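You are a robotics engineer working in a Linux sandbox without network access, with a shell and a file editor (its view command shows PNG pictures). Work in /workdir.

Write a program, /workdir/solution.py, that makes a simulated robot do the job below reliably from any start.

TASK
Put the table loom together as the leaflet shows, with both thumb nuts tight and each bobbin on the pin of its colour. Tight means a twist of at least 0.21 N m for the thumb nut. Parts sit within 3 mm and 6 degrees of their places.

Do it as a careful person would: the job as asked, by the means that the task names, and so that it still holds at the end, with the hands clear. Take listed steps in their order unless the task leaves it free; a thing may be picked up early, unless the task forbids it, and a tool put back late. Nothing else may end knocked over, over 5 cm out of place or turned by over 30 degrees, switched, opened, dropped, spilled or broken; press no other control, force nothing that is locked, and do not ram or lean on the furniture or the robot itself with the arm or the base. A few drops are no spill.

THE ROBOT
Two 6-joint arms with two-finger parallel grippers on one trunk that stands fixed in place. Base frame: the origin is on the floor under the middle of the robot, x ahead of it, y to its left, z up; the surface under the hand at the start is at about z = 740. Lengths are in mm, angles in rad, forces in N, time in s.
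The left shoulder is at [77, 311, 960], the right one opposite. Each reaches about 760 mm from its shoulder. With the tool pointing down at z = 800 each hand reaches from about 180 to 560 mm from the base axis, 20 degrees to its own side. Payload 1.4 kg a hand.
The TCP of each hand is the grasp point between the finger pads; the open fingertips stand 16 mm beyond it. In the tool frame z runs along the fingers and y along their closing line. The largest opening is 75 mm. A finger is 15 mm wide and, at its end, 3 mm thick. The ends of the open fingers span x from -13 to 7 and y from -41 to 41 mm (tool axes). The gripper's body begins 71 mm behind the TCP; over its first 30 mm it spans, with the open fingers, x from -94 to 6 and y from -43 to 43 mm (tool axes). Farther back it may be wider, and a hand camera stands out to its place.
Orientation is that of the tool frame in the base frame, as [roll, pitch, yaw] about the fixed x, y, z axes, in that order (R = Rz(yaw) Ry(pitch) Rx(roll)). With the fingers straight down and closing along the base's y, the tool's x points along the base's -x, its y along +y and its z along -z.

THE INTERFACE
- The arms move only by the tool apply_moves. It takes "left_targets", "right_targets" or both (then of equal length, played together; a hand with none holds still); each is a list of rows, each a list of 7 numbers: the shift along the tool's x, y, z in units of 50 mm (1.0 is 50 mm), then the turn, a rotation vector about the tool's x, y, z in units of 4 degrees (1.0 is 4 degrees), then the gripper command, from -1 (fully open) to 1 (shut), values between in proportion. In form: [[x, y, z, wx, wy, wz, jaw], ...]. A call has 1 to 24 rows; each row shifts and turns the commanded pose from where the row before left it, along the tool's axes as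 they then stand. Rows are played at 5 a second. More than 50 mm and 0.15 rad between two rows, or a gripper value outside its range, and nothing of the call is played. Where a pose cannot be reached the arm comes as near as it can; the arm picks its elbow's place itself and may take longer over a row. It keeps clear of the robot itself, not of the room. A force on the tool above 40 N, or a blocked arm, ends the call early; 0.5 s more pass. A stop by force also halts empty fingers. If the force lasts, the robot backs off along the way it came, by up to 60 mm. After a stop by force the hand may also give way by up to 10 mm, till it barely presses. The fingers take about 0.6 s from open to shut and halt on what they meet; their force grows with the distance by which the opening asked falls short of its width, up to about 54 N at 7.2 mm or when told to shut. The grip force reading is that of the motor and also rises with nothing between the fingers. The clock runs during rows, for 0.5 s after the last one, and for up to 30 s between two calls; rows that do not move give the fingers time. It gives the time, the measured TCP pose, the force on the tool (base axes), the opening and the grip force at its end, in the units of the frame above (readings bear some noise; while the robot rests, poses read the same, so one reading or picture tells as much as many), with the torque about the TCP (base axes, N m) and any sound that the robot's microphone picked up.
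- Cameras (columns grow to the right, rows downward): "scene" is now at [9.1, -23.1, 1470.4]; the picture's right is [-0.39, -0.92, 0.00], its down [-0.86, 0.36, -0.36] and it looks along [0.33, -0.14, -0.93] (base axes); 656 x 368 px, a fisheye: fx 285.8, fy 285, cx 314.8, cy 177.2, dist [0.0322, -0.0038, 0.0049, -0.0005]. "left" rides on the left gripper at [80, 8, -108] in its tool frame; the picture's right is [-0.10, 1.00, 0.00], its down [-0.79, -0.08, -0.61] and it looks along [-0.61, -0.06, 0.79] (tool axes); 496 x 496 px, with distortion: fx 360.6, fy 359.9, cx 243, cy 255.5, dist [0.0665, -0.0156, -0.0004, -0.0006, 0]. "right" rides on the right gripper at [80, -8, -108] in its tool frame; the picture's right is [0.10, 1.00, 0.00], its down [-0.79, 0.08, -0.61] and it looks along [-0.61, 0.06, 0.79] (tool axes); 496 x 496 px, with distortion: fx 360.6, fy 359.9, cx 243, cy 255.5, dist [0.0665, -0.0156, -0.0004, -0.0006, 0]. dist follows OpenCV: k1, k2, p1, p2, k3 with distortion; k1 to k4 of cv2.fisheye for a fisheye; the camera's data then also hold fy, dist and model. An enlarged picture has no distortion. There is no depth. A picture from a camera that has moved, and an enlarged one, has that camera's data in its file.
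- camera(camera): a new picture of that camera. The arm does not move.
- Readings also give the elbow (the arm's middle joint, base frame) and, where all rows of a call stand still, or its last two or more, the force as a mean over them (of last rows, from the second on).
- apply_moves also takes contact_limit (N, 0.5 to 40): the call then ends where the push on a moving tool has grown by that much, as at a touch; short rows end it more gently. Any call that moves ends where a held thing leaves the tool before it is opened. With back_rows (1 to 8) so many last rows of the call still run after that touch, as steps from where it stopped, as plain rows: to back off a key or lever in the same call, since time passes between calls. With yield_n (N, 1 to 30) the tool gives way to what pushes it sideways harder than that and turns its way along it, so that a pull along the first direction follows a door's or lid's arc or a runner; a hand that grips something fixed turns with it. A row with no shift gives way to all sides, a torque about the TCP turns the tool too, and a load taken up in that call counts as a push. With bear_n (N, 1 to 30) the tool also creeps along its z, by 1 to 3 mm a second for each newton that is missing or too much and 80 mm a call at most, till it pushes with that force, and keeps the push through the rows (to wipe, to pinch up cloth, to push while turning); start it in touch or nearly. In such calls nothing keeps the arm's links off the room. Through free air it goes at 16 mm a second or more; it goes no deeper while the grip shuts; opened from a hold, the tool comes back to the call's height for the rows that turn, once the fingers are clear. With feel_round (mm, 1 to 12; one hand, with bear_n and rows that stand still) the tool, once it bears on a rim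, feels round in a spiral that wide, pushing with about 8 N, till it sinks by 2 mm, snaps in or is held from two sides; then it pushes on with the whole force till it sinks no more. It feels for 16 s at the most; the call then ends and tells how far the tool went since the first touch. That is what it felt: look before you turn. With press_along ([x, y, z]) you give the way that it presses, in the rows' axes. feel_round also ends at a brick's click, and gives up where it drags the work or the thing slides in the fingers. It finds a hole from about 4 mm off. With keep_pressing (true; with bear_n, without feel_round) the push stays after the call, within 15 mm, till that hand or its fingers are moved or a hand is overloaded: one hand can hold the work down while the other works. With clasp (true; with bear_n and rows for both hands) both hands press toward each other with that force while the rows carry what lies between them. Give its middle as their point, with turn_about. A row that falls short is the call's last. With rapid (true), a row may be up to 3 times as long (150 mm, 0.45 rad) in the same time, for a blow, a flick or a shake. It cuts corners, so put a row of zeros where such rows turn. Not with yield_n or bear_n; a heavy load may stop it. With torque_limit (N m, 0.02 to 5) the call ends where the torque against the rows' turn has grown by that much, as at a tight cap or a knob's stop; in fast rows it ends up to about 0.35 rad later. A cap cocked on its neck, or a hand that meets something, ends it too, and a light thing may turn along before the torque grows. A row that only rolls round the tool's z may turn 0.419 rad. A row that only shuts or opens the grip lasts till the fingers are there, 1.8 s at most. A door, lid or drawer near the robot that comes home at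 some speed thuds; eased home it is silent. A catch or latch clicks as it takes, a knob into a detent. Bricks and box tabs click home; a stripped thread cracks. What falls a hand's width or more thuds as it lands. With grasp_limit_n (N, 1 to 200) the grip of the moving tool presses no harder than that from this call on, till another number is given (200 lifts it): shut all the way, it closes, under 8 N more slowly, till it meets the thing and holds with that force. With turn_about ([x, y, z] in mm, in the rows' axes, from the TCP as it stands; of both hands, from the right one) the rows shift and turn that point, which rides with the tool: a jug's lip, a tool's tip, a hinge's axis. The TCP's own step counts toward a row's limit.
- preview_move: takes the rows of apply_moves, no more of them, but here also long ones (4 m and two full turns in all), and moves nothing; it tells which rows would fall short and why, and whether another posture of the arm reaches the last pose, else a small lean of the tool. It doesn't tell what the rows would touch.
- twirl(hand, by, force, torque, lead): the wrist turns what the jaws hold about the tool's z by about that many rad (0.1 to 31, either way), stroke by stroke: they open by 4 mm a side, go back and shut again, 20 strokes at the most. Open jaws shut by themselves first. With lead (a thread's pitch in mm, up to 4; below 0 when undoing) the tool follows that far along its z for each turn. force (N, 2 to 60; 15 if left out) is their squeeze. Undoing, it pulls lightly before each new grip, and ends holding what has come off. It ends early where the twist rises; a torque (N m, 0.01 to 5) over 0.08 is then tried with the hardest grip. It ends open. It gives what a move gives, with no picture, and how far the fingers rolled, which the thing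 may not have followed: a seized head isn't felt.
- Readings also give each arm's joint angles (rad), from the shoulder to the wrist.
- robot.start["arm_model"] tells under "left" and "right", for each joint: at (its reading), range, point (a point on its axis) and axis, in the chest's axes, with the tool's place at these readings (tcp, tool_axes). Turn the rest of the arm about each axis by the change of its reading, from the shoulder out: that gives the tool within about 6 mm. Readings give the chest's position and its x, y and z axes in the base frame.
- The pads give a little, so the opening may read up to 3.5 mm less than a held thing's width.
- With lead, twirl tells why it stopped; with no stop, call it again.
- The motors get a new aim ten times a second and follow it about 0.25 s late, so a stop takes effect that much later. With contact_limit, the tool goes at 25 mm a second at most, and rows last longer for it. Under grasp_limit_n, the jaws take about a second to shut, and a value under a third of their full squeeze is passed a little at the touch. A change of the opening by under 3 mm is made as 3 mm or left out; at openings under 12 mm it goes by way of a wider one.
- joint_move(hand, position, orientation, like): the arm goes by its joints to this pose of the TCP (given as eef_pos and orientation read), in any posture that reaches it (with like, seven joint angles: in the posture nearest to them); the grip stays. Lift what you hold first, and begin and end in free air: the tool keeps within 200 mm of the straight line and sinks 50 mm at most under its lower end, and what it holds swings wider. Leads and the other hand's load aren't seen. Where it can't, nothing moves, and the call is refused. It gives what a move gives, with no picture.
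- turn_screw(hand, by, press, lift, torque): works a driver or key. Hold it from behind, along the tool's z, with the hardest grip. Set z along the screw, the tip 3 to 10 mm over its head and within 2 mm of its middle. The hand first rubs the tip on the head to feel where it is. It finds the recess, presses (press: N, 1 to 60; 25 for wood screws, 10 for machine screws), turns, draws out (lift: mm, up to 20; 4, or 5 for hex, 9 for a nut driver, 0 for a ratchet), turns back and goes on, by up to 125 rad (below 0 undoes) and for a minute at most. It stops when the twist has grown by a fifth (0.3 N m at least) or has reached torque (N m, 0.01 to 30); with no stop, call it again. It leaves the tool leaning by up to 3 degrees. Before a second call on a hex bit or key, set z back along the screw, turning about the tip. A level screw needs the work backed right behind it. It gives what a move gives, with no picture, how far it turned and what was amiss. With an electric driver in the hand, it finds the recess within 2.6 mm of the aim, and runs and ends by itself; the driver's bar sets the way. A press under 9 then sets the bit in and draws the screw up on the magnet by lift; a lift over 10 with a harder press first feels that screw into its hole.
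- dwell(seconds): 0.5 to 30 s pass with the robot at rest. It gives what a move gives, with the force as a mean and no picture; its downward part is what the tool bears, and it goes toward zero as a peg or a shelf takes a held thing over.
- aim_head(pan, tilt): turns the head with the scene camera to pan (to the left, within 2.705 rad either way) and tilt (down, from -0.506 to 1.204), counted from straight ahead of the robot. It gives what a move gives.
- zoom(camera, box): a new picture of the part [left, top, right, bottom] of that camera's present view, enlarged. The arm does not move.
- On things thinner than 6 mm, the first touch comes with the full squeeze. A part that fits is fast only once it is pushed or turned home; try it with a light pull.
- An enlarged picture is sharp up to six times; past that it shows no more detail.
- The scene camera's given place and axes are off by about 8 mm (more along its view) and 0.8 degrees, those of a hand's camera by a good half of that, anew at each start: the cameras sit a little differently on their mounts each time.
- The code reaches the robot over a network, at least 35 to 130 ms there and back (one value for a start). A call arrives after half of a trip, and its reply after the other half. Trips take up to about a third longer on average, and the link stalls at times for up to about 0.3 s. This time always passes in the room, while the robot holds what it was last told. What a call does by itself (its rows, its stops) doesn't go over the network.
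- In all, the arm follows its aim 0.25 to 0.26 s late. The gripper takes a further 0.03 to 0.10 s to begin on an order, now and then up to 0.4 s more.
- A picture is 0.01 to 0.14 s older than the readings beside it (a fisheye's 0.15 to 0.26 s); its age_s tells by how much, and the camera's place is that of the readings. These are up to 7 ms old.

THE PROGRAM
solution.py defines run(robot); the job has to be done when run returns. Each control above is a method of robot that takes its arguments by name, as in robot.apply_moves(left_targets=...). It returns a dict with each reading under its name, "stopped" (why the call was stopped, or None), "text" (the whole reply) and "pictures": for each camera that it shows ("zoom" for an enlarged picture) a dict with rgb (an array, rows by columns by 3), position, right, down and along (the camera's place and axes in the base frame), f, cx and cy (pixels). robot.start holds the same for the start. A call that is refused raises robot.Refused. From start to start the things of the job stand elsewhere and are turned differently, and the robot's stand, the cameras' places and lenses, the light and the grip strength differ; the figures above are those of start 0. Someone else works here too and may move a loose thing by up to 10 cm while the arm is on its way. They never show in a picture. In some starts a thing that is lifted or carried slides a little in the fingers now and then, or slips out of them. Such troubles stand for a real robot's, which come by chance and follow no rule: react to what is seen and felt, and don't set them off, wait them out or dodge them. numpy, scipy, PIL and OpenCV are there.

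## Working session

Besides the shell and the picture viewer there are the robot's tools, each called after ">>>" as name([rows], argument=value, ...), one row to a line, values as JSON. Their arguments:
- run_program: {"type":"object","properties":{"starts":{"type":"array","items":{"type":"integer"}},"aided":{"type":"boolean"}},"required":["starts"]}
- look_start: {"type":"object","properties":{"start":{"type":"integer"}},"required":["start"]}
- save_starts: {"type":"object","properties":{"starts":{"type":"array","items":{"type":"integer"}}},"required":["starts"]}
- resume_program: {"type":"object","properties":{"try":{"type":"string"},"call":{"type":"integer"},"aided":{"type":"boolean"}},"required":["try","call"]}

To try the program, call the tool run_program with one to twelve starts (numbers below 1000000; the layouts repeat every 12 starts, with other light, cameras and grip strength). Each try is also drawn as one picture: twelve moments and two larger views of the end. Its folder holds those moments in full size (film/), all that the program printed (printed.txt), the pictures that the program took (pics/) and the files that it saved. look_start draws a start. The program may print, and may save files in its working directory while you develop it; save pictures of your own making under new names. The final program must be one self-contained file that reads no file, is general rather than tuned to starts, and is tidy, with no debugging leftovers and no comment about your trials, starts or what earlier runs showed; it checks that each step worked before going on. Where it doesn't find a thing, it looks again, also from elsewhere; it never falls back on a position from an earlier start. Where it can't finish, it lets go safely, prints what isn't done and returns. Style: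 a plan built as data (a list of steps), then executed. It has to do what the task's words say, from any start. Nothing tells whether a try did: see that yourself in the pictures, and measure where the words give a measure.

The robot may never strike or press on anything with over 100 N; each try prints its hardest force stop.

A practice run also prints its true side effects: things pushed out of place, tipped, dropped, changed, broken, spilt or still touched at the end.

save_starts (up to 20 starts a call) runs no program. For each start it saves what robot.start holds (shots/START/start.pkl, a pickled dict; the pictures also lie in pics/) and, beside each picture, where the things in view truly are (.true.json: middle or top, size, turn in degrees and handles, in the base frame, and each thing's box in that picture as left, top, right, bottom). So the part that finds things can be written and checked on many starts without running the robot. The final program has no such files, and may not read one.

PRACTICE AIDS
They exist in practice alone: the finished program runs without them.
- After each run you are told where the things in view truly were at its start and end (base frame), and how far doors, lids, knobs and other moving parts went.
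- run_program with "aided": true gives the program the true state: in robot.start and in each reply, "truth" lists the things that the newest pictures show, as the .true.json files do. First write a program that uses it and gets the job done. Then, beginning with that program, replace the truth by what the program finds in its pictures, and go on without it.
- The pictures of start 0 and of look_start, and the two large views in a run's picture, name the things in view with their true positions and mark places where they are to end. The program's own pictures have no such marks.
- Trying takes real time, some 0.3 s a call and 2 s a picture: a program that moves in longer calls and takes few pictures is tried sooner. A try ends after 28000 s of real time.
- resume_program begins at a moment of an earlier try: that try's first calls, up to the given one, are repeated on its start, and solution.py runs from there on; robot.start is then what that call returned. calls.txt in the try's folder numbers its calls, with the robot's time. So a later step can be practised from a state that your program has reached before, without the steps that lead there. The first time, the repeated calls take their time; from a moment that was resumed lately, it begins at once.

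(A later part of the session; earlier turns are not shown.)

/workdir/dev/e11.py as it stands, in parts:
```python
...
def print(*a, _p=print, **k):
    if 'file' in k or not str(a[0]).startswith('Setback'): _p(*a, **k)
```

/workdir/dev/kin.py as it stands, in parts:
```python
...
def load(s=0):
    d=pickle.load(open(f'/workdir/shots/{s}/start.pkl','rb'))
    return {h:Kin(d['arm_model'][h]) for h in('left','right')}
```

```bash
cd /workdir && cat src/25_parts.py src/45_grips.py src/50_arm.py
```

```text
# The loom's measures. Each part's origin is the middle of its underside, a roller's its centre.
TABLE_Z = 740.0
TRAY_FLOOR = 3.6
BOARD_TOP = 22.0
FRAME_X, SIDE_Y = 25.0, 75.0
TENON = 14.0
SIDE_TOP, STUD_TOP = 84.0, 106.0
RAIL_HEIGHT = 12.0
NOTCH_X, NOTCH_DEPTH, AXLE = 60.0, 19.0, 6.0
PIN_X, PIN_YS, PIN_TOP = -100.0, (78.0, 36.0, -6.0), 52.0
COMB_Y = -64.0
FLOORS = {'tray': TRAY_FLOOR, 'board': BOARD_TOP}


def board_shape():
    s = Shape()
    s.prism([(-125, 0), (125, 0), (125, BOARD_TOP), (-125, BOARD_TOP)], 100, skip=(0,))
    for side in (-1, 1):
        s.line((side * 125, -100, 0), (side * 125, 100, 0), side * EX, weight=0.3)
        s.line((-125, side * 100, 0), (125, side * 100, 0), side * EY, weight=0.3)
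        for end in (-1, 1):
            s.pocket(FRAME_X + end * 50, side * SIDE_Y, BOARD_TOP, 15.4, 8.3)
    s.block((-125, 125), (-100, 100), (0, BOARD_TOP))
    s.pocket(FRAME_X, 0, BOARD_TOP, 5.3, 60.3)
    s.pocket(PIN_X, COMB_Y, BOARD_TOP, 6.3, 22.4)
    for y in PIN_YS:
        s.ring(np.array([PIN_X, y, BOARD_TOP + 0.2]), EZ, 18, (0, 1))
        s.lathe((PIN_X, y, 0), EZ, [(BOARD_TOP, 3), (PIN_TOP - 1.5, 3), (PIN_TOP, 1.5)], bare=(1,), weight=0.6)
    return s.finish()


def side_shape():
    s = Shape()
    floor = SIDE_TOP - NOTCH_DEPTH
    half = [(35, TENON), (35, 0), (65, 0), (65, TENON), (85, TENON), (85, SIDE_TOP), (68.2, SIDE_TOP), (68.2, floor),
            (51.8, floor), (51.8, SIDE_TOP)]
    s.prism(half + [(-x, z) for x, z in half[::-1]], 8)
    s.block((-85, 85), (-8, 8), (TENON, floor))
    s.block((-51.8, 51.8), (-8, 8), (TENON, SIDE_TOP))
    s.lathe((0, 0, 0), EZ, [(SIDE_TOP, 3), (STUD_TOP - 1.5, 3), (STUD_TOP, 1.5)], bare=(1,), weight=0.6)
    for end in (-1, 1):
        s.block((end * 68.2, end * 85), (-8, 8), (TENON, SIDE_TOP))
        s.block((end * 35, end * 65), (-8, 8), (0, TENON + 1))
        s.lathe((end * 34, 0, 0), EZ, [(SIDE_TOP, 3), (SIDE_TOP + 7, 3), (SIDE_TOP + 8, 2)], rings=(0,), bare=(1,))
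    return s.finish()


def rail_shape():
    s = Shape()
    s.prism([(-85, 0), (85, 0), (85, RAIL_HEIGHT), (-85, RAIL_HEIGHT)], 9)
    s.block((-85, 85), (-9, 9), (0, RAIL_HEIGHT))
    for x, (z, facing) in itertools.product((-34, 0, 34), ((0, -1), (RAIL_HEIGHT, 1))):
        s.ring(np.array([x, 0, z]), EZ, 3.3, (0, facing), dark=-1, weight=2.5)
    return s.finish()


def heddle_shape():
    s = Shape()
    s.prism([(-60, 0), (60, 0), (60, 118), (-60, 118)], 5)
    s.block((-60, 60), (-5, 5), (0, 118))
    window = [(-51, 26.3), (51, 26.3), (51, 100.3), (-51, 100.3)]
    for side, (a, b) in itertools.product((-1, 1), zip(window, np.roll(window, 1, 0))):
        s.line((a[0], side * 5, a[1]), (b[0], side * 5, b[1]), side * EY, weight=0.3)
    return s.finish()


def roller_shape():
    s = Shape()
    half = [(64, 16.3), (64, AXLE), (86, AXLE), (86, 11.7), (96, 11.7), (99, 9)]
    s.lathe((0, 0, 0), EX, [(-h, r) for h, r in half[::-1]] + half, rings=(0, 2, 3, 4, 5, 6, 7, 8, 9, 11))
    for end in (-1, 1):
        s.ring(EX * end * 55, EX, 16.3, (1, 0))
    s.band(EX, (-41, -37, -33, 33, 37, 41), 16.3)
    return s.finish()


def bobbin_shape():
    s = Shape()
    s.lathe((0, 0, 0), EZ, [(0, 14.1), (4.2, 14.1), (4.2, 13.5), (41, 13.5), (41, 14.1), (45, 14.1)], rings=(0, 4, 5))
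    for z, facing in ((0, -1), (45, 1)):
        s.ring(EZ * z, EZ, 4.5, (0, facing), dark=-1, weight=0.5)
    s.band(EZ, (12, 19, 26, 33), 13.5)
    return s.finish()


def nut_shape():
    s = Shape()
    s.lathe((0, 0, 0), EZ, [(0, 9), (5, 9), (5, 14.1), (15, 14.1)], rings=(0, 2, 3))
    for z, facing in ((0, -1), (15, 1)):
        s.ring(EZ * z, EZ, 3.0, (0, facing), dark=-1)
    return s.finish()


def comb_shape():
    s = Shape()
    s.prism([(-22, 0), (22, 0), (22, 36), (-22, 36)], 6)
    s.block((-22, 22), (-6, 6), (0, 36))
    s.lathe((0, 0, 0), EZ, [(36, 6), (52, 8.8), (84, 9.9), (92, 6.1)], rings=(3,))
    return s.finish()


def disc_shape():
    s = Shape()
    s.block((-1, 1), (-1, 1), (-2, -1))
    s.band(EZ, (0.5,), 12)
    return s.finish()


def leaflet_shape():
    """The room that is left to the leaflet, behind the board."""
    s = Shape()
    s.block((152, 220), (-185, 185), (0, 260))
    return s.finish()


def tray_shape():
    s = Shape()
    for side in (-1, 1):
        s.block((side * 120, side * 125), (-130, 130), (0, 14))
        s.block((-125, 125), (side * 125, side * 130), (0, 14))
    s.block((-125, 125), (-130, 130), (0, TRAY_FLOOR))
    return s.finish()


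SHAPES = {'board': board_shape(), 'side': side_shape(), 'rail': rail_shape(), 'heddle': heddle_shape(),
          'roller': roller_shape(), 'bobbin': bobbin_shape(), 'nut': nut_shape(), 'comb': comb_shape(),
          'disc': disc_shape(), 'leaflet': leaflet_shape(), 'tray': tray_shape()}

# How many there are of each part, and how it can lie: its roll, and the period of its yaw then, in degrees.
STOCK = {'side': 2, 'heddle': 1, 'roller': 2, 'rail': 2, 'comb': 1, 'bobbin': 3, 'nut': 2}
LIES = {'board': {0: 360}, 'side': {0: 180, 90: 360}, 'heddle': {0: 180, 90: 360}, 'roller': {0: 180},
        'rail': {0: 180, 90: 180}, 'comb': {0: 180, 90: 360}, 'bobbin': {0: 0, 90: 180},
        'nut': {0: 0, 180: 0, 90: 360}}


# ---------------------------------------------------------------------------
# Ways to hold each kind of part
# ---------------------------------------------------------------------------

PAD_MIDDLE = np.array([-2.0, 0.0, 5.0])
PAD_POINTS = np.array([(x, 0, z) for z in np.arange(14.0, -10, -2.5) for x in np.arange(5, 0.83 * z - 18, -2.5)])
FINGER_POINTS = finger_points()


def tools_apply(tools, points):
    """Points of the tool, for each of many tool poses."""
    return points @ tools[:, :3, :3].transpose(0, 2, 1) + tools[:, None, :3, 3]


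def spins(count, axis=EZ):
    return [pose(r=rot(axis * a)) for a in np.arange(count) * 2 * np.pi / count]


class Kind:
    """A kind of part: its shape and weight, the turns that leave it alike, and its grips as tool poses in its frame.

    Each pinch is a turn (degrees) that takes y to its closing line, a width, and places for the pads' middle,
    with a price for each.
    """

    def __init__(self, shape, weight, alike, pinches):
        self.shape, self.weight, self.alike = SHAPES[shape], weight, np.array(alike)
        grips, widths, prices = [], [], []
        for (turn, width, places), lean in itertools.product(pinches, np.arange(-90, 91, 7.5) * DEG):
            turn = rot(np.multiply(turn, DEG))
            frame = turn @ rot(-EY * lean) @ DOWN
            for x, z, price in places:
                grips.append(pose(turn @ (x, 0, z) - frame @ PAD_MIDDLE, frame))
                widths.append(width)
                prices.append(price)
        grips, widths = np.array(grips), np.array(widths, float)
        across = grips[:, None, :3, 1] * widths[:, None, None] / 2
        pads, fingers = tools_apply(grips, PAD_POINTS), tools_apply(grips, FINGER_POINTS[::2] * (1, 0, 1))
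        palm = palm_balls(0)
        touch = np.min([(self.distance(pads + side * (across - unit(across))) < 0).sum(1) for side in (-1, 1)], 0)
        room = np.min([self.distance(fingers + side * (across + 2 * unit(across))).min(1) for side in (-1, 1)], 0)
        keep = (touch >= 8) & (room > 0.3) & ((self.distance(tools_apply(grips, palm[:, :3])) - palm[:, 3]).min(1) > 6)
        self.grips, self.widths, self.prices = grips[keep], widths[keep], (prices + 14 / np.maximum(touch, 1))[keep]
        spans = (np.linspace(a, b, 2 + int((b - a) // 14)) for a, b in zip(self.shape.low, self.shape.high))
        grid = np.array(list(itertools.product(*spans)))
        self.points = np.vstack([grid[self.shape.distance(grid) < 5], self.shape.corners[::5]])

    def distance(self, points):
        return self.shape.distance(points.reshape(-1, 3)).reshape(points.shape[:-1])


def places(xs, zs, price=0.0, per_mm=0.0):
    return [(x, z, price + per_mm * abs(x)) for x in xs for z in zs]


def kinds():
    square = (0, 0, 0)
    barrel = places((-45, -20, 0, 20), (0, 4), per_mm=0.015)
    plank = (places((-38, -20, 0, 20), (66, 74), per_mm=0.015) + places((-76, -60), (52,), per_mm=0.02)
             + places((-77,), (70,), per_mm=0.02))
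    return {
        'side': Kind('side', 1.45, spins(2), [(square, 16, plank)]),
        'heddle': Kind('heddle', 0.55, spins(2), [(square, 10, places((-52, -40, -20, 0), (109,), per_mm=0.01)
                                                   + places((-55,), (80, 95), 0.8))]),
        'roller': Kind('roller', 0.7, [a @ b for a in spins(2) for b in spins(45, EX)],
                       [(square, 32.6, barrel), (square, 23.4, places((-94, -91, 91, 94), (0, 2.5, 5), 1.0))]),
        ('roller', 'red'): Kind('roller', 0.7, spins(2), [((roll, 0, 0), 32.6, barrel) for roll in range(-40, 41, 10)]),
        'rail': Kind('rail', 0.22, spins(2),
                     [(square, 18, places((-76, -60, -45, -22, 0), (12, 13.5, 15), per_mm=0.015))]),
        'nut': Kind('nut', 0.1, spins(72),
                    [(square, 28.4, places((0,), (15, 16.5)) + places((-3, -6), (15,), per_mm=0.1)),
                     ((180, 0, 0), 28.4, places((0,), (-3.5, -7), 2.0))]),
        'bobbin': Kind('bobbin', 0.15, spins(36), [(square, 27.5, places((0,), (26, 33)))]),
        'comb': Kind('comb', 0.15, spins(2), [(square, 12, places((-13, 0), (28,)))]
                     + [((0, 0, bearing), 19, places((0,), (66, 76), 0.6)) for bearing in range(0, 180, 15)])}


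KINDS = kinds()


def way_out(tools):
    """The steepest way by which open fingers slip off what is between them."""
    closing = tools[..., :3, 1]
    return unit(EZ - closing[..., 2:] * closing)


def clearance(balls, things, limit=40.0):
    """The least distance from the table and from things, for each row of balls (centre and radius)."""
    centres, radii = balls[..., :3].reshape(-1, 3), balls[..., 3].ravel()
    least = np.minimum(centres[:, 2] - TABLE_Z - radii, limit)
    for thing in things:
        own = apply(inv(thing.world), centres)
        near = np.maximum(thing.shape.low - own, own - thing.shape.high).max(1) - radii < least
        if near.any():
            least[near] = np.minimum(least[near], thing.shape.distance(own[near]) - radii[near])
    return least.reshape(balls.shape[:-1]).min(-1)


# ---------------------------------------------------------------------------
# One arm: moving its true pose, by rows of apply_moves
# ---------------------------------------------------------------------------

OPEN, FULL_GRIP = 75.0, 200


def camera_pose(picture):
    axes = np.array([picture['right'], picture['down'], picture['along']]).T
    return pose(picture['position'], Rotation.from_matrix(axes).as_matrix())


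def between(a, b, step, turn):
    """Poses on the straight way from a to b, without a."""
    way = gap(a, b)
    count = max(1, int(np.ceil(max(np.linalg.norm(way[:3]) / step, np.linalg.norm(way[3:]) / turn))))
    return [nudge(a, way * i / count) for i in range(1, count + 1)]


class Arm:
    STIFFNESS = np.array([80, 80, 80, 10, 10, 10]) * 1000.0             # N mm for each rad that a joint gives
    FRICTION = np.array([0.002, 0.007, 0.005, 0.005, 0.003, 0.003])     # how far each joint trails its command
    RUN_IN = np.array([0.009, 0.012, 0.012, 0.015, 0.012, 0.012])       # the way that it needs to trail steadily

    def __init__(self, robot, name):
        self.robot, self.name = robot, name
        self.side = 1 if name == 'left' else -1
        start = robot.start
        self.link = Linkage(start['arm_model'][name], pose(start['chest position'], np.array(start['chest axes']).T))
        self.calibration = Calibration(self.link)
        self.hand = Node(name, np.eye(4), palm_shape(), margin=2)
        self.fingers = [Node('finger', np.eye(4), finger_shape(side), self.hand, margin=1.3) for side in (-1, 1)]
        self.limbs = [Node('limb', np.eye(4), limb_shape(length), margin=5) for length in self.link.lengths]
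        self.q = self.held = self.stopped = None
        self.parked, self.squeeze = False, FULL_GRIP
        self.read(start)
        self.command, self.aim, self.opening = self.reading, self.q, self.width
        self.bias, self.trail = np.zeros(6), np.zeros(6)
        self.lens = start['pictures'][name]
        self.camera = Node('camera', inv(self.reading) @ camera_pose(self.lens), parent=self.hand)

    @property
    def body(self):
        return [self.hand, *self.fingers, *self.limbs]

    def read(self, reply):
        self.reading = pose(reply[self.name + '_eef_pos'],
                            Rotation.from_euler('xyz', reply[self.name + '_orientation']).as_matrix())
        q = np.array(reply[self.name + '_joint angles'])[JOINTS]
        if self.q is not None:
            self.calibration.moved(q - self.q)
        short = (line for line in reply.get('text', '').splitlines() if 'out of reach' in line)
        self.q, self.width, self.stopped = q, reply[self.name + '_width'], reply.get('stopped') or next(short, None)
        self.force, self.torque = np.array(reply[self.name + '_force']), np.array(reply[self.name + '_torque'])
        self.hand.local = self.calibration.predict(q)[0]
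        for finger, side in zip(self.fingers, (-1, 1)):
            finger.local = pose((0, side * self.width / 2, 0))
        joints = self.link.forward(q)[1]
        for limb, a, b in zip(self.limbs, joints[1:], joints[2:]):
            along, across = unit(b - a), unit(np.cross(b - a, b - joints[0] + EZ))
            limb.local = pose(a, np.array([along, across, np.cross(along, across)]).T)

    @property
    def aimed(self):
        """The true pose that the arm was last sent to."""
        return self.calibration.predict(self.aim)[0]

    def sighting(self, eye, sight, roll=0.0):
        """The tool's pose at which its camera looks from a place along a direction."""
        across = unit(np.cross(EZ, sight))
        axes = np.array([np.cross(across, sight), across, sight]).T @ rot(EZ * roll) @ rot(EY * 25 * DEG)
        return pose(eye - axes @ self.camera.local[:3, 3], axes)

    def give(self, q, push):
        """How far the joints give under the held part's weight and a push (force, and torque about the TCP)."""
        tool, points, axes = self.link.forward(q)
        torques = np.cross(axes, tool[:3, 3] - points) @ push[:3] + axes @ push[3:]
        if self.held:
            centre = apply(tool @ self.held.local, self.held.shape.middle)
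            torques += np.cross(axes, centre - points)[:, 2] * self.held.kind.weight
        return torques / self.STIFFNESS

    def play(self, path, opening=None, pushes=0.0, steady=False, squeeze=FULL_GRIP):
        """Go through joint angles, with one opening and push for all or one for each. False if the arm was stopped.

        The commands lead each joint by its friction; with steady, that lead stays as it is.
        """
        openings = np.broadcast_to(self.opening if opening is None else opening, len(path))
        targets, last = [], self.command
        for q, width, push in zip(path, openings, np.broadcast_to(pushes, (len(path), 6))):
            for sense in () if steady else (self.trail, self.calibration.sense):
                sense[:] = np.clip(sense + (q - self.aim) / 0.002, -1, 1)
            target = nudge(self.link.forward(q + self.trail * self.FRICTION + self.give(q, push))[0], self.bias)
            target = target if distance(last, target) > 0.2 else last
            targets += [(m, width) for m in between(last, target, 49, 0.148)]
            last, self.aim = target, q
        self.opening, self.parked = openings[-1], False
        options = {} if squeeze == self.squeeze == FULL_GRIP else {'grasp_limit_n': squeeze}
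        self.squeeze = squeeze
        for first in range(0, len(targets), 24):
            rows, passed = [], []
            for target, width in targets[first:first + 24]:
                step = inv(self.command) @ target
                rows.append([*(step[:3, 3] / 50), *(rotvec(step[:3, :3]) / (4 * DEG)), 1 - 2 * width / OPEN])
                passed += between(self.command, target, 1, 0.004)
                self.command = target
            self.read(self.robot.apply_moves(**{self.name + '_targets': np.round(rows, 7).tolist()}, **options))
            if self.stopped:
                self.command, self.aim = min(passed, key=lambda m: distance(m, self.reading)), self.q
                if 'measured' in self.stopped or 'out of reach' in self.stopped:
                    self.command, self.bias = self.reading, np.zeros(6)
                log(f'  STOPPED {self.name}: {self.stopped} F {self.force}')  #DEV
                return False
        return True

    def take_up_lag(self, most=13.0, share=1.0):
        """From here on, lead the commands by what the tool now falls short. False if that is too much for free air."""
        lag = gap(self.link.forward(self.q)[0], self.link.forward(self.aim)[0])
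        log('    lag', dg(lag), 'bias', dg(self.bias), 'trail', self.trail)  #DEV
        if extent(lag) > most or extent(self.bias + lag) > 25:
            self.aim = self.q
            return False
        self.bias, self.aim = self.bias + share * lag, self.aim + share * (self.q - self.aim)
        return True

    def relax(self, openings):
        """Stay where the arm is without pushing, while the fingers go through some openings."""
        self.trail[:] = 0
        return self.play([self.q] * len(openings), openings, steady=True)

    def line(self, *goals, step=25.0, turn=0.1):
        """Joint angles along straight ways through true poses."""
        ends = (self.aimed, *goals)
        return [self.calibration.aim(m) for a, b in zip(ends, ends[1:]) for m in between(a, b, step, turn)]

    def descent(self, goal, up, top, bottom=0.0):
        """Joint angles straight down to a pose, each joint coming from one side so that it trails steadily."""
        aim = self.calibration.aim
        side = np.sign(aim(shifted(goal, 10 * up)) - aim(goal) - 0.002 * self.trail + 1e-9)
        shares = np.linspace(1, 0, 4 + int((top - bottom) // 14)) ** 1.4
        path = np.array([aim(shifted(goal, up * (bottom + (top - bottom) * share))) for share in shares])
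        extra = side * np.maximum(self.RUN_IN - side * (path[0] - path[2]), 0)
        path[:2] += np.outer((1, 0.4), extra)
        return [path[0], *path, path[-1]]

    def balls(self, tools, widths, slack=0.0):
        """For many tool poses: reach to spare, room to the joints' ends, and balls that cover hand and arm."""
        _, spare, room, arm = self.calibration.inverse(tools)
        reach = np.broadcast_to(widths, len(tools))[:, None] / 2 + slack * (FINGER_POINTS[:, 1] > 0)
        fingers = [tools_apply(tools, (FINGER_POINTS + reach[..., None] * EY) * (1, side, 1)) for side in (-1, 1)]
        palm = palm_balls(self.side)
        centres = np.concatenate([*fingers, tools_apply(tools, palm[:, :3]), arm[..., :3]], 1)
        radii = np.r_[np.zeros(len(FINGER_POINTS) * 2), palm[:, 3] + 3, arm[0, :, 3] + 3]
        return spare, room, np.concatenate([centres, np.broadcast_to(radii[:, None], (*centres.shape[:2], 1))], 2)

    def clearances(self, tools, width, things):
        """For many tool poses: how far the hand, the arm and what they hold are from things."""
        balls = self.balls(tools, width)[2]
        if self.held:
            carried = tools_apply(tools @ self.held.local, self.held.kind.points)
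            balls = np.concatenate([balls, np.pad(carried, ((0, 0), (0, 0), (0, 1)))], 1)
        return clearance(balls, things)

    def free_height(self, goal, up, width, things, least):
        """How far over a pose the hand and what it holds are well clear of everything."""
        heights = np.arange(least, 160.0, 4)
        free = self.clearances(np.array([shifted(goal, h * up) for h in heights]), width, things) > 11
        return heights[free.argmax()]

    def prices(self, tools, widths, slack, things, rise):
        """How awkward each tool pose is to work at and to rise from; infinite where it cannot be done."""
        higher, leaving = tools.copy(), tools.copy()
        higher[:, 2, 3] += rise
        leaving[:, :3, 3] += 16 * way_out(tools)
        spare, room = np.min([self.calibration.inverse(t)[1:3] for t in (tools, higher)], 0)
        clear = np.where((spare > 7) & (room > 0.07) & (np.abs(tools[:, 2, 1]) < 0.8) & (tools[:, 2, 2] < 0.2), 8.0, 0)
        for poses in (tools, leaving):
            able = np.flatnonzero(clear > 0.4)
            for some in np.array_split(able, 1 + len(able) // 300) if len(able) else ():
                balls = self.balls(poses[some], widths[some], slack)[2]
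                clear[some] = np.minimum(clear[some], clearance(balls, things, 8.0))
        price = sum(most * np.exp(-np.maximum(margin, 0) / scale)
                    for most, margin, scale in ((4, spare, 14), (3, room, 0.12), (3, clear, 1.5)))
        return np.where(clear > 0.4, price + 0.6 * (1 + tools[:, 2, 2]), np.inf)

    def lifted(self, tool, level):
        """A pose raised to a level, and drawn toward the shoulder where that is out of reach."""
        tool = raised(tool, max(0, level - tool[2, 3]))
        back = unit((self.link.points[0] - tool[:3, 3]) * (1, 1, 0))
        for _ in range(40):
            if self.calibration.inverse(tool[None])[1][0] > 9:
                break
            tool = shifted(tool, 4 * back)
        return tool

    def route(self, goal, things, width):
        """Joint angles that go up, over and down to a true pose, as low as is safe; None if there is no way."""
        start, best = self.aimed, (8.0, None)
        room = min(0.03, self.calibration.inverse(start[None])[2][0] - 0.03)
        for level in np.arange(min(start[2, 3], goal[2, 3]), 1100, 12):
            ups = [self.lifted(m, level) for m in (start, goal)]
            a, b = self.calibration.inverse(np.array(ups))[0]
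            count = 1 + int(max(np.linalg.norm(gap(*ups)[:3]) / 15, np.abs(a - b).max() / 0.05))
            tools = np.array([self.link.forward(q)[0] for q in np.linspace(a, b, count + 1)])
            down = np.array(between(ups[1], goal, 12, 0.1))
            clear = min(self.clearances(tools, width, things).min(), self.clearances(down, width, things).min() + 8)
            if self.calibration.inverse(tools)[2].min() > room and clear > best[0] + 1:
                best = (clear, ups)
                if clear > 24:
                    break
        if best[1] is None:
            return None
        up, over = best[1]
        a, b = self.calibration.aim(up), self.calibration.aim(over)
        count = 1 + int(max(np.linalg.norm(gap(up, over)[:3]) / 38, np.abs(a - b).max() / 0.11,
                            np.linalg.norm(gap(up, over)[3:]) / 0.13))
        down = [self.calibration.aim(m) for m in between(over, goal, 22, 0.1)]
        return self.line(up, step=35) + [a] + list(np.linspace(a, b, count + 1)[1:]) + [b] + down
```

```bash
cd /workdir && cat src/60_bench.py src/10_geom.py
```

```text
# ---------------------------------------------------------------------------
# The bench: where everything is, kept up by pictures
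# ---------------------------------------------------------------------------

RESTING = spread((0.6, 0.6, 0.2), (0.15, 0.15, 0.5))
ROLLING = spread((1.5, 1.5, 0.2), (0.15, 0.15, 1.0))
HELD = spread((1.0, 0.3, 1.0), (0.7, 1.5, 0.7))
SLID = spread((7.0, 0.5, 7.0), (1.0, 7.0, 1.0))
FIRM, SHAKEN = spread(0, 0), spread(3.5, 0.7)


class Setback(Exception):
    """Something did not go as meant; the step is begun again from what is then seen."""


def at_rest(thing):
    """The doubt about the pose of a thing that has been left alone."""
    return ROLLING if thing.name == 'roller' else RESTING


def fisheye_pixel(picture, point):
    c = apply(inv(camera_pose(picture)), point)
    angle = np.arctan2(np.hypot(*c[:2]), c[2])
    bent = angle * (1 + np.dot(picture['dist'][:4], angle ** np.array([2, 4, 6, 8])))
    return (picture['cx'], picture['cy']) + bent * unit(c[:2]) * (picture['f'], picture['fy'])


class Bench:
    def __init__(self, robot):
        self.robot = robot
        self.arms = [Arm(robot, name) for name in ('left', 'right')]
        self.things, self.fences, self.lost, self.missed = [], [], [], set()
        self.board = self.fisheye = None
        self.neck = Node('neck', np.eye(4))
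        self.head = Node('head', np.eye(4), parent=self.neck, cov=spread(8, 0.8))
        self.pins = {}

    def other(self, arm):
        return self.arms[arm is self.arms[0]]

    def blockers(self):
        return self.things + [node for arm in self.arms for node in arm.body]

    def obstacles(self, *but):
        return [thing for thing in self.things if thing not in but] + self.fences

    def lose(self, thing):
        """A thing is no longer where it was thought to be."""
        self.things.remove(thing)
        self.lost.append(thing)

    def turn_head(self, pan=0.0, tilt=0.95):
        self.robot.aim_head(pan=pan, tilt=tilt)
        self.fisheye = self.robot.camera(camera='scene')['pictures']['scene']
        self.neck.local = camera_pose(self.fisheye)

    def zoom(self, camera, lens, middle, half):
        size = np.array(lens['rgb'].shape[1::-1])
        u, v = np.clip(middle, half, size - half).round().astype(int).tolist()
        return self.robot.zoom(camera=camera, box=[u - half, v - half, u + half, v + half])['pictures']['zoom']

    def glance(self, point):
        """The data of an enlarged picture by the head's camera, round a point."""
        return self.zoom('scene', self.fisheye, fisheye_pixel(self.fisheye, point), 58)

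    def panorama(self):
        """One sharp picture of the table before the robot, put together from enlarged ones of the head's camera."""
        f = 5.2 * self.fisheye['f']
        corners = apply(inv(self.neck.local), list(itertools.product(*WORKPLACE, (TABLE_Z, TABLE_Z + 60))))
        corners = f * corners[:, :2] / corners[:, 2:]
        centre, size = -corners.min(0), np.ptp(corners, axis=0).astype(int)
        total, weights = np.zeros((size[1], size[0], 3), np.float32), np.zeros((size[1], size[0], 1), np.float32)
        for x, y in itertools.product((625, 345), (-480, -165, 165, 480)):
            data = self.glance((x, y * (x + 900) / 1525, TABLE_Z))
            scale, rgb = f / data['f'], np.float32(data['rgb'])
            warp = np.c_[scale * np.eye(2), centre - scale * np.array([data['cx'], data['cy']])]
            ramps = [np.minimum(np.arange(n), np.arange(n)[::-1]) ** 4.0 for n in rgb.shape[:2]]
            weight = cv2.warpAffine(np.float32(np.outer(*ramps)), warp, tuple(size))[..., None]
            total += weight * cv2.warpAffine(rgb, warp, tuple(size), flags=cv2.INTER_CUBIC)
            weights += weight
        rgb = np.uint8((total / np.maximum(weights, 1e-6)).clip(0, 255))
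        cv2.imwrite(f"pano_{_T['calls']}.jpg", rgb[..., ::-1], [1, 96]); pickle.dump(dict(f=f, cx=centre[0], cy=centre[1], cam=self.head.world, truth=self.robot.last.get('truth')), open(f"pano_{_T['calls']}.pkl", 'wb'))  #DEV
        return Picture(dict(rgb=rgb, f=f, cx=centre[0], cy=centre[1]), self.head)

    def shoot(self, arm, point=None, span=150.0):
        """A picture by a hand's camera: all that it sees, or enlarged round a point."""
        size = np.array(arm.lens['rgb'].shape[1::-1])
        middle, half = size / 2, int(size.min()) // 2
        if point is not None:
            c = apply(inv(arm.camera.world), point)
            middle = (arm.lens['cx'], arm.lens['cy']) + arm.lens['f'] * c[:2] / max(c[2], 1)
            half = min(half, int(arm.lens['f'] * span / np.linalg.norm(c)))
        return Picture(self.zoom(arm.name, arm.lens, middle, half), arm.camera)

    def find_mount(self, arm):
        """Measure where a hand's camera sits, from its own fingers."""
        arm.camera.cov = spread(3.5, 0.5)
        fit = Fit([self.shoot(arm)], arm.fingers, [arm.camera], arm.fingers).run()
        show(fit, f'mount {arm.name} {fit.support(*arm.fingers)[0]:.2f}')  #DEV
        return fit.support(*arm.fingers)[0] > 0.6

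    def look(self, arm, focus=None, doubts=(), watched=False):
        """Fit the hand, and a part that it holds or is near, to new pictures. False if they do not fit.

        Where they do not fit well, the part is sought within each further doubt, and the hand more widely.
        """
        arms, pictures = [arm], [self.shoot(arm)]
        if watched:
            pictures.append(Picture(self.glance(focus.middle), self.head))
        if watched and self.other(arm).parked:
            arms.append(self.other(arm))
            pictures.append(self.shoot(arms[1], focus.middle - 25 * EZ))
        dump_look(self, arm, focus, doubts, watched, arms)  #DEV
        rest = [thing for thing in self.things if thing is not focus and any(p.shows(thing) for p in pictures)]
        for thing in rest:
            thing.local = thing.anchor
        for each in arms:
            each.hand.cov = each.calibration.doubt(each.q)
        lead = [arm.hand, focus] if focus else [arm.hand]
        free = lead + [each.hand for each in arms[1:]] + [self.head] + rest
        doubts, tried = doubts or [focus and focus.cov], []
        for shake, doubt in [(FIRM, doubt) for doubt in doubts] + [(SHAKEN, doubts[0])]:
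            covs = [arm.hand.cov + shake, doubt][:len(lead)] + [node.cov for node in free[len(lead):]]
            fit = Fit(pictures, lead[1:] + rest, free, self.blockers(), block_diag(*covs), rest).run(lead=len(lead))
            grades = [fit.grade(arm.hand, [p for p in fit.probes if p.picture is pictures[0] and p.node is not focus])]
            grades += [fit.grade(focus, [p for p in fit.probes if p.node is focus])] if focus else []
            show(fit, f'look {arm.name} hand {dg(fit.strain()[:6])} rest {np.round(fit.support(*rest), 2)}' + (f' {focus.name} {dg(fit.strain()[6:12])} {np.round(fit.support(focus), 2)}' if focus else '') + ' grades ' + ' '.join(f'{g:.2f}' for g in grades) + ''.join(f' !{t.name} {fit.support(t)[0]:.2f}/{fit.support(t)[1]:.0f}' for t in rest if fit.support(t)[0] < 0.4 and fit.support(t)[1] > 10))  #DEV
            good = fit.support(focus)[0] > 0.55 if focus else fit.support(*rest)[0] > 0.45
            tried.append((good, sum(grades) - 0.05 * len(tried), shake, fit, [node.local for node in free]))
            fit.place(fit.prior)
            if good and min(grades) > 0.5:
                break
        good, _, shake, fit, locals_ = max(tried, key=lambda each: each[:2])
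        if good:
            head = self.head.local
            fit.place(locals_)
            self.head.local = head
            arm.calibration.unsettle(shake)
            for each in arms:
                each.calibration.learn(each.q, each.hand.local, fit.cov_of(each.hand))
            self.missed = {thing for thing in rest if fit.support(thing)[0] < 0.25 and fit.support(thing)[1] > 20}
        if focus:
            focus.anchor = focus.local
        return good
import itertools

import cv2
import numpy as np
from scipy.linalg import block_diag
from scipy.spatial import ConvexHull
from scipy.spatial.transform import Rotation

# ---------------------------------------------------------------------------
# Rigid motions (mm and rad)
# ---------------------------------------------------------------------------

DEG = np.pi / 180
EX, EY, EZ = np.eye(3)


def unit(v):
    v = np.asarray(v, float)
    return v / np.maximum(np.linalg.norm(v, axis=-1, keepdims=True), 1e-12)


def skew(v):
    return np.array([[0, -v[2], v[1]], [v[2], 0, -v[0]], [-v[1], v[0], 0.0]])


def rot(w):
    """The matrix of a rotation vector."""
    angle = np.linalg.norm(w)
    if angle < 1e-12:
        return np.eye(3)
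    k = skew(np.asarray(w) / angle)
    return np.eye(3) + np.sin(angle) * k + (1 - np.cos(angle)) * k @ k


def rotvec(r):
    """The rotation vector of a matrix."""
    v = np.array([r[2, 1] - r[1, 2], r[0, 2] - r[2, 0], r[1, 0] - r[0, 1]]) / 2
    sin, cos = np.linalg.norm(v), (np.trace(r) - 1) / 2
    if cos < -0.9:
        return Rotation.from_matrix(r).as_rotvec()
    return v * (np.arctan2(sin, cos) / sin) if sin > 1e-12 else v


def pose(p=(0, 0, 0), r=None):
    m = np.eye(4)
    m[:3, 3] = p
    if r is not None:
        m[:3, :3] = r
    return m


def flat(x, y, z, yaw=0.0):
    """An upright pose."""
    return pose((x, y, z), rot(EZ * yaw))


def inv(m):
    return pose(-m[:3, :3].T @ m[:3, 3], m[:3, :3].T)


def apply(m, points):
    return np.asarray(points, float) @ m[:3, :3].T + m[:3, 3]


def nudge(m, step):
    """A pose shifted by step[:3] and turned by step[3:] about its own origin, in its parent's axes."""
    return pose(m[:3, 3] + step[:3], rot(step[3:]) @ m[:3, :3])


def gap(a, b):
    """The step that nudges pose a to pose b."""
    return np.r_[b[:3, 3] - a[:3, 3], rotvec(b[:3, :3] @ a[:3, :3].T)]


def extent(step):
    """How far a step moves a thing of the hand's size."""
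    return np.linalg.norm(step * (1, 1, 1, 150, 150, 150))


def distance(a, b):
    return extent(gap(a, b))


def shifted(m, shift):
    return pose(m[:3, 3] + shift, m[:3, :3])


def raised(m, height):
    return shifted(m, EZ * height)


def turned(m, centre, w):
    """A pose turned by the rotation vector w about a point."""
    r = rot(w)
    return pose(centre + r @ (m[:3, 3] - centre), r @ m[:3, :3])


def heading(m):
    return np.arctan2(m[1, 0], m[0, 0])


def lean_of(m):
    """The angle between a pose's z axis and the vertical."""
    return np.arccos(np.clip(m[2, 2], -1, 1))


def wrap(angle, period=2 * np.pi):
    return (angle + period / 2) % period - period / 2


def spread(shift, turn):
    """A pose covariance from standard deviations in mm and degrees."""
    return np.diag(np.r_[np.ones(3) * shift, np.ones(3) * np.asarray(turn) * DEG] ** 2)
```

```bash
cd /workdir && cat /tmp/ro.py; python3 /tmp/ro.py 031; cat /tmp/ce.py; cat dev/hooks.py | head -80
```

```text
import glob,pickle,numpy as np,sys
np.set_printoptions(precision=1,suppress=True,linewidth=200)
for d in sorted(glob.glob(f'/workdir/runs/{sys.argv[1]}_start*')):
    S=sorted(glob.glob(d+'/state_*.pkl'),key=lambda p:int(p.split('_')[-1][:-4]))
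    rows={}
    for p in S:
        s=pickle.load(open(p,'rb'))
        for n in s['nodes']:
            if n['name']=='roller' and n['step']:
                x0=85 if n['colour']=='white' else -35
                rows.setdefault(n['step'],[]).append(np.r_[n['local'][:3,3]-(x0,0,79),n['anchor'][:3,3]-(x0,0,79)])
    for k,v in rows.items():
        v=np.array(v); print(d[-2:],k[:4],'anchor',v[0,3:],'first',v[0,:3],'last',v[-1,:3],'y',v[:,1])
48 warp anchor [-0.6 -0.2 -1.4] first [-0.  -0.5 -1.4] last [ 0.  -0.5 -1.4] y [-0.5 -0.3 -0.3 -0.6 -0.3 -0.   0.  -0.7 -0.4 -0.3 -0.4 -0.5]
48 kili anchor [-0.7 -0.1 -1.5] first [-0.4 -0.1 -1.5] last [ 0.1 -0.7 -1.5] y [-0.1 -0.8 -0.9 -0.4 -1.3 -1.2 -1.  -0.6 -0.4 -0.4 -0.7]
49 warp anchor [ 0.2  0.5 -1.2] first [ 0.9  0.4 -1.2] last [-0.2  0.7 -1.3] y [ 0.4  0.2  0.4  0.3  0.2 -0.4 -0.3  0.6  0.7  0.5  0.8  0.7]
49 kili anchor [-0.7 -0.2 -1.4] first [-0.6 -0.4 -1.4] last [ 0.   0.1 -1.4] y [-0.4 -0.6 -0.9 -0.5 -1.6 -1.5 -0.1  0.1  0.2  0.2  0.1]
50 warp anchor [-0.7 -0.2 -1.4] first [-0.3 -0.1 -1.4] last [-0.4  0.4 -1.4] y [-0.1 -0.2  0.1 -0.2 -0.  -0.  -0.5 -0.7  0.4  0.5  0.6  0.4  0.4]
50 kili anchor [-0.8  0.2 -1.5] first [-0.6  0.1 -1.5] last [ 0.1  0.5 -1.5] y [ 0.1 -0.2 -0.5 -0.4 -0.2 -1.4 -1.2  0.6  0.5  0.8  0.7  0.5]
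51 warp anchor [ 0.3  0.2 -1.4] first [ 0.7  0.1 -1.4] last [ 0.5 -0.1 -1.4] y [ 0.1  0.1  0.1  0.1  0.2 -0.  -0.2 -0.1  0.1 -0.3 -0.  -0.1]
51 kili anchor [-0.2  0.  -1.6] first [ 0.1  0.  -1.6] last [ 0.7 -0.8 -1.6] y [ 0.  -0.3 -0.3  0.  -0.6 -0.6 -1.2 -1.1 -0.9 -0.7 -0.8]
52 warp anchor [-0.4 -1.  -1.3] first [ 0.  -0.9 -1.3] last [-0.5 -0.2 -1.3] y [-0.9 -1.  -1.  -1.1 -0.9 -1.6 -1.3 -0.5 -0.4 -0.9 -0.5 -0.2]
52 kili anchor [-0.5  0.  -1.3] first [-0.5 -0.3 -1.3] last [ 0.1 -1.3 -1.3] y [-0.3 -0.4 -0.5 -0.3 -1.7 -1.7 -1.7 -1.4 -1.4 -1.3 -1.3]
53 warp anchor [-0.4  0.1 -1.2] first [-0.2 -0.2 -1.2] last [-0.4  0.6 -1.2] y [-0.2 -0.1 -0.2  0.4  0.7 -1.1 -1.1  0.5  0.7  0.8  0.4  0.6]
53 kili anchor [-0.8 -0.1 -1.4] first [-0.8 -0.2 -1.4] last [ 0.2 -0.  -1.3] y [-0.2 -0.4  0.5  0.8 -1.3 -1.7 -0.4 -0.1 -0.2 -0.1 -0. ]
54 warp anchor [-0.6 -1.3 -1.4] first [ 0.2 -1.2 -1.4] last [ 0.4 -1.5 -1.4] y [-1.2 -1.6 -1.4 -1.3 -1.3 -1.3 -1.3 -1.4 -1.6 -1.4 -1.5 -1.5]
54 kili anchor [-0.8  0.3 -1.6] first [-0.2  0.1 -1.6] last [-0.   0.4 -1.6] y [ 0.1 -0.4 -0.2  0.1 -0.5 -0.4  0.1 -0.4 -0.4 -0.7  0.4]
55 warp anchor [ 0.3 -1.  -1.4] first [ 0.8 -0.8 -1.4] last [ 0.1 -1.3 -1.4] y [-0.8 -1.2 -0.8 -1.1 -0.9 -1.3 -1.1 -1.3 -1.3 -1.1 -1.2 -1.3]
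55 kili anchor [-0.9 -0.7 -1.5] first [-0.8 -0.8 -1.5] last [-0.4 -1.6 -1.5] y [-0.8 -1.2 -1.3 -1.  -1.7 -1.8 -2.1 -1.7 -1.8 -1.6 -1.6]
56 warp anchor [-0.3  0.3 -1.3] first [-0.1  0.3 -1.3] last [-0.   0.6 -1.3] y [ 0.3  0.2  0.1 -0.1  0.2 -0.2 -0.9  0.2  0.7  0.6  0.5  0.6]
56 kili anchor [-0.4  0.2 -1.5] first [-0.3  0.1 -1.5] last [ 0.2  0.8 -1.5] y [ 0.1 -0.2 -0.4 -0.3 -1.3 -1.2  0.4  0.7  0.8  0.8  0.8]
57 warp anchor [-0.1 -0.1 -1.3] first [ 0.3 -0.2 -1.3] last [ 0.1 -0.5 -1.3] y [-0.2 -0.4 -0.5 -0.4 -0.4 -0.2 -0.4 -0.3 -0.3 -0.3 -0.5 -0.5]
57 kili anchor [-0.9  0.4 -1.5] first [-0.8  0.2 -1.5] last [ 0.6 -0.8 -1.5] y [ 0.2 -0.1  0.   0.3 -1.1 -1.1 -1.3 -1.1 -1.1 -1.  -0.8]
58 warp anchor [ 0.7 -0.5 -1.4] first [ 1.3 -0.4 -1.4] last [ 0.6 -0.6 -1.5] y [-0.4 -0.6 -0.7 -0.6 -0.8 -0.9 -0.7 -0.4 -0.5 -0.8 -0.7 -0.5 -0.7 -0.6]
58 kili anchor [-0.4 -0.6 -1.6] first [ 0.3 -1.  -1.6] last [ 1.  -1.3 -1.6] y [-1.  -1.3 -1.  -1.1 -1.8 -1.8 -1.4 -1.3 -1.3 -1.2 -1.4 -1.1 -1.3]
59 warp anchor [-0.6  0.2 -1.3] first [-0.1  0.3 -1.3] last [-0.   0.2 -1.3] y [ 0.3  0.2  0.3  0.2  0.1 -0.1  0.8 -0.1  0.1  0.2  0.3  0.2]
59 kili anchor [-1.1  0.1 -1.4] first [-0.7 -0.3 -1.4] last [ 0.1 -0.3 -1.4] y [-0.3 -0.4 -0.4 -0.3 -1.7 -1.7 -0.8 -0.4 -0.3 -0.4 -0.3]
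exec(open('/workdir/dev/offline.py').read())
import re
for k in sys.argv[1:]:
    run=f'/workdir/runs/031_start{k}'
    c=[re.match(r'\[\s*(\d+)',l)[1] for l in open(run+'/trace.txt') if 'STEP fit the yellow' in l][0]
    job=state(f'{run}/state_{c}.pkl'); B=job.builder
    for n in ('warp roller','kilim roller'):
        part=job.named(n); picks=B.rates(part,part.world,B.PICK_SLACK,24); leg=B.best_leg(part,picks,picks,Seat(None,part.world))
        print(k,n,[round(p[0].min(),1) for p in picks],round(leg.price,1),leg.arm.name,desc(leg.arm,part.world@leg.turn@part.kind.grips[leg.grip]))


# ======================= DEV =======================
import os, pickle, time
np.set_printoptions(precision=1, suppress=True, linewidth=220)
_T = {'f': None, 'n': 0, 'calls': 0, 't0': time.time(), 'rt': 0.0, 'clock': 0}
def dg(g): return np.r_[g[:3], np.asarray(g[3:6]) / DEG]
def log(*a):
    if _T['f'] is None: _T['f'] = open('trace.txt', 'w', buffering=1)
    print(f"[{_T['calls']:3d} {time.time() - _T['t0']:4.0f}s]", *a, file=_T['f'])
def show(fit, text):
    _T['n'] += 1
    log(f"  p{_T['n']:03d}", text)
    os.makedirs('ov', exist_ok=True)
    for k, pic in enumerate(fit.pictures):
        s = 1.5 if pic.size[0] < 1000 else 1
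        im = cv2.resize(pic.rgb[..., ::-1], None, fx=s, fy=s, interpolation=cv2.INTER_CUBIC)
        for p in fit.probes:
            if p.picture is pic:
                for (u, v), m in zip((p.pixels() + .5) * s - .5, p.miss):
                    cv2.circle(im, (int(round(u * 8)), int(round(v * 8))), 8, (0, 255, 0) if abs(m) < 1 else (255, 0, 255), -1, cv2.LINE_AA, 3)
        cv2.imwrite(f"ov/p{_T['n']:03d}{'' if k == 0 else k}.jpg", im, [1, 88])
class Rec:
    def __init__(s, robot): s.r = robot; s.start = robot.start; s.Refused = robot.Refused; s.log = [('start', {}, robot.start)]; s.last = robot.start; s.keep = False
    def __getattr__(s, n):
        def f(**k):
            t = time.time(); r = getattr(s.r, n)(**k); _T['calls'] += 1; _T['rt'] += time.time() - t; s.last = r
            if s.keep: s.log.append((n, k, r))
            for line in r.get('text', '').split('\n'):
                if 'sound' in line.lower() or 'heard' in line.lower(): log('  HEARD', line[:200])
            return r
        return f
def save_state(job, name='state'):
    pickle.dump(state_of(job.bench)[0], open(f"{name}_{_T['calls']}.pkl", 'wb')); log('saved', name, _T['calls'])
def dump_look(b, arm, focus, doubts, watched, arms):
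    d, idx = state_of(b); d.update(fisheye=None, start=None, arm=arm.name, focus=idx(focus), doubts=doubts, watched=watched, n=1 + watched + len(arms) - 1, pic=_T['n'] + 1, truth=b.robot.last.get('truth'))
    with open('looks.pkl', 'ab') as f: pickle.dump(d, f)
def state_of(b):
    nodes = b.things + b.lost + b.fences + list(b.pins.values()); i = 0
    while i < len(nodes):
        if isinstance(nodes[i].parent, Thing) and nodes[i].parent not in nodes: nodes.append(nodes[i].parent)
        i += 1
    idx = lambda n: None if n is None else nodes.index(n) if n in nodes else n.name
    d = dict(v=2, calls=_T['calls'], fisheye=b.fisheye, neck=b.neck.local, head=b.head.local, headcov=b.head.cov, start=b.robot.start0 if 'start0' in b.robot.__dict__ else b.robot.start,
             nodes=[dict({k: v for k, v in t.__dict__.items() if k != 'shape'}, parent=idx(t.parent)) for t in nodes],
             things=list(map(idx, b.things)), lost=list(map(idx, b.lost)), fences=list(map(idx, b.fences)), pins={k: idx(v) for k, v in b.pins.items()}, board=idx(b.board),
             arms=[dict(state=a.calibration.state, cov=a.calibration.cov, cam=a.camera.local, held=idx(a.held), sense=a.calibration.sense, hand=a.hand.local, fingers=[f.local for f in a.fingers], limbs=[f.local for f in a.limbs],
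                        rest={k: v for k, v in a.__dict__.items() if isinstance(v, (np.ndarray, float, int))}) for a in b.arms])
    return d, idx
def load_state(robot, path):
    d = pickle.load(open(path, 'rb')) if isinstance(path, str) else path; robot.start = robot.start0 = d['start']; job = Job(robot); b = job.bench; _T['calls'] = d['calls']
    b.fisheye = d['fisheye']; b.neck.local = d.get('neck', np.eye(4)); b.head.local, b.head.cov = d['head'], d.get('headcov', spread(8, .8)); job.nodes = nodes = []
    node = lambda i: None if i is None else nodes[i] if isinstance(i, int) else [a.hand for a in b.arms if a.name == i][0]
    if 'v' in d:
        for t in d['nodes']: n = Thing(t['name'], t['local']); n.__dict__.update(t); nodes.append(n)
        for n in nodes: n.parent = node(n.parent)
        b.things, b.lost, b.fences = (list(map(node, d[k])) for k in ('things', 'lost', 'fences')); b.pins = {k: node(v) for k, v in d['pins'].items()}; b.board = node(d['board'])
    for a, s in zip(b.arms, d['arms']):
        a.calibration.state, a.camera.local, a.held, a.hand.local = s['state'], s['cam'], node(s['held']), s['hand']; a.__dict__.update(s['rest']); a.calibration.sense = s['sense']
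        if 'v' in d: a.calibration.cov = s['cov']
        if len(s['state']) == 36: a.calibration.state = np.delete(s['state'], [9, 10, 11]); a.calibration.cov = np.delete(np.delete(s['cov'], [9, 10, 11], 0), [9, 10, 11], 1) if 'v' in d else a.calibration.first_cov
        for f, m in zip(a.fingers + a.limbs, s['fingers'] + s['limbs']): f.local = m
    return job
def desc(arm, T):
    q, sp, room, _ = arm.calibration.inverse(T[None]); z = T[:3, 2]
    return f'{T[:3,3].round()} lean {np.degrees(np.arccos(-z[2])):.0f} az {np.degrees(np.arctan2(z[1],z[0])):.0f} tiltY {np.degrees(np.arcsin(T[2,1])):.0f} spare {sp[0]:.0f} room {room[0]:.2f}'
_run = globals().get('run')
def run(robot):
    import traceback
    _T.update(f=None, n=0, calls=0, t0=time.time(), rt=0.0)
    R = Rec(robot)
    try: (globals().get('experiment') or _run)(R)
    except Exception: log(traceback.format_exc()); print('CRASH', traceback.format_exc().split(chr(10))[-2][:150])
    finally:
        log('end; robot time', round(_T['rt']), 'cpu', round(time.process_time()), 'clock', R.last.get('clock'))
        if R.keep: pickle.dump(R.log, open('log.pkl', 'wb'))
def truth_of(b, part):
    """truth minus estimate, of the part's middle"""
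    ts = [t for t in b.robot.last.get('truth') or [] if part.name in t['name']]
    if not ts: return ''
```

```bash
cd /workdir && cat dev/offline.py; cat > /tmp/rt.py <<'EOF'
import sys,pickle,numpy as np,glob,re
def looks(run):
    out=[]
    with open(run+'/looks.pkl','rb') as f:
        while True:
            try: out.append(pickle.load(f))
            except EOFError: return out
for run in sorted(glob.glob(f'/workdir/runs/{sys.argv[1]}_start*')):
    steps=[(int(re.match(r'\[\s*(\d+)',l)[1]),l.split('STEP')[1].strip()) for l in open(run+'/trace.txt') if 'STEP' in l]
    L=looks(run); last={}; bd=None
    out=[]
    for d in L:
        T=d['truth'] or []
        for t in T:
            if 'board' in t['name'] or 'base' in t['name']: bd=t
        for t in T:
            if 'roller' in t['name']:
                p=np.array(t.get('middle') or t.get('top'))
                if p[2]>810 and p[2]<822 and p[0]>530:
                    k=t['name']
                    v=tuple(p)
                    if last.get(k)!=v:
                        st=[s for c,s in steps if c<=d['calls']][-1]
                        out.append((k,d['calls'],st,v)); last[k]=v
    print(run[-2:], bd and (bd['name'],bd.get('middle'),bd.get('top')))
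    for k in sorted(last):
        print('  ',k,' '.join(f"{c}{''.join(w[0] for w in st.split() if w!='the')}:{v[0]:.0f},{v[1]:.0f}" for kk,c,st,v in out if kk==k))
EOF
python3 /tmp/rt.py 031
```

```text
exec(open('/workdir/dev/lib.py').read())
_h=open('/workdir/dev/hooks.py').read(); exec(_h[_h.index('def desc('):_h.index('_run =')])
import json
exec(_h[_h.index('def save_state('):_h.index('def desc(')]); _T={'calls':0}
def truth_of(*a): return ''
def dump_look(*a): pass
class _R: pass
def state(path): return load_state(_R(), path)
def picdata(path):
    d=json.load(open(path.replace('.png','.json'))); d['rgb']=cv2.imread(path)[...,::-1].copy(); return d
def pics_of(run): return sorted(p for p in glob.glob(f'/workdir/runs/{run}/pics/*zoom.png'))
def pano(path, head):
    d=pickle.load(open(path[:-3]+'pkl','rb')); d['rgb']=cv2.imread(path)[...,::-1].copy(); return Picture(d, head)
def fresh(k):
    """job after the first survey of start k (12..23), from saved pictures"""
    import os
    if os.path.exists(f'/tmp/fresh{k}_16.pkl'): return state(f'/tmp/fresh{k}_16.pkl')
    job=state(f'/workdir/runs/023_start{k}/state_16.pkl'); b=job.bench; pics=pics_of(f'023_start{k}')[-2:]
    b.panorama=lambda: pano(f'/workdir/runs/023_start{k}/pano_14.png', b.head)
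    b.shoot=lambda arm,*a: Picture(picdata(pics[b.arms.index(arm)]), arm.camera)
    job.surveyor.find_head_mount=lambda cov: setattr(b.head,'cov',Surveyor.STEADY)
    for a in b.arms: a.calibration=Calibration(a.link); a.hand.local=a.calibration.predict(a.q)[0]
    print('missing', job.surveyor.survey()); save_state(job, f'/tmp/fresh{k}'); return job
def pic_by_call(run):
    calls=[int(l.split()[0]) for l in open(f'/workdir/runs/{run}/calls.txt') if l.split()[-1]=='zoom']
    pics=sorted(glob.glob(f'/workdir/runs/{run}/pics/*zoom.png'),key=lambda p:int(p.split('/')[-1].split('_')[0]))
    assert len(calls)==len(pics),(len(calls),len(pics))
    return dict(zip(calls,pics))
def looks(run):
    """all look dumps of a run"""
    out=[]
    with open(f'/workdir/runs/{run}/looks.pkl','rb') as f:
        while True:
            try: out.append(pickle.load(f))
            except EOFError: return out
_base={}
def at_look(run,d):
    """job, arm, focus at a dumped look; its pictures come from the run's folder"""
    if run not in _base:
        s=pickle.load(open(sorted(glob.glob(f'/workdir/runs/{run}/state_*.pkl'))[0],'rb')); _base[run]=(s['start'],s['fisheye'],pic_by_call(run))
    start,fish,pics=_base[run]; job=state(dict(d,start=start,fisheye=fish)); b=job.bench
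    arm=[a for a in b.arms if a.name==d['arm']][0]; c=d['calls']-d['n']+1
    b.shoot=lambda a,*_: Picture(picdata(pics[c if a is arm else d['calls']]),a.camera); b.glance=lambda p: picdata(pics[c+1])
    return job,arm,None if d['focus'] is None else job.nodes[d['focus']]Traceback (most recent call last):
  File "/tmp/rt.py", line 19, in <module>
    if p[2]>810 and p[2]<822 and p[0]>530:
       ~^^^
IndexError: too many indices for array: array is 0-dimensional, but 1 were indexed
```

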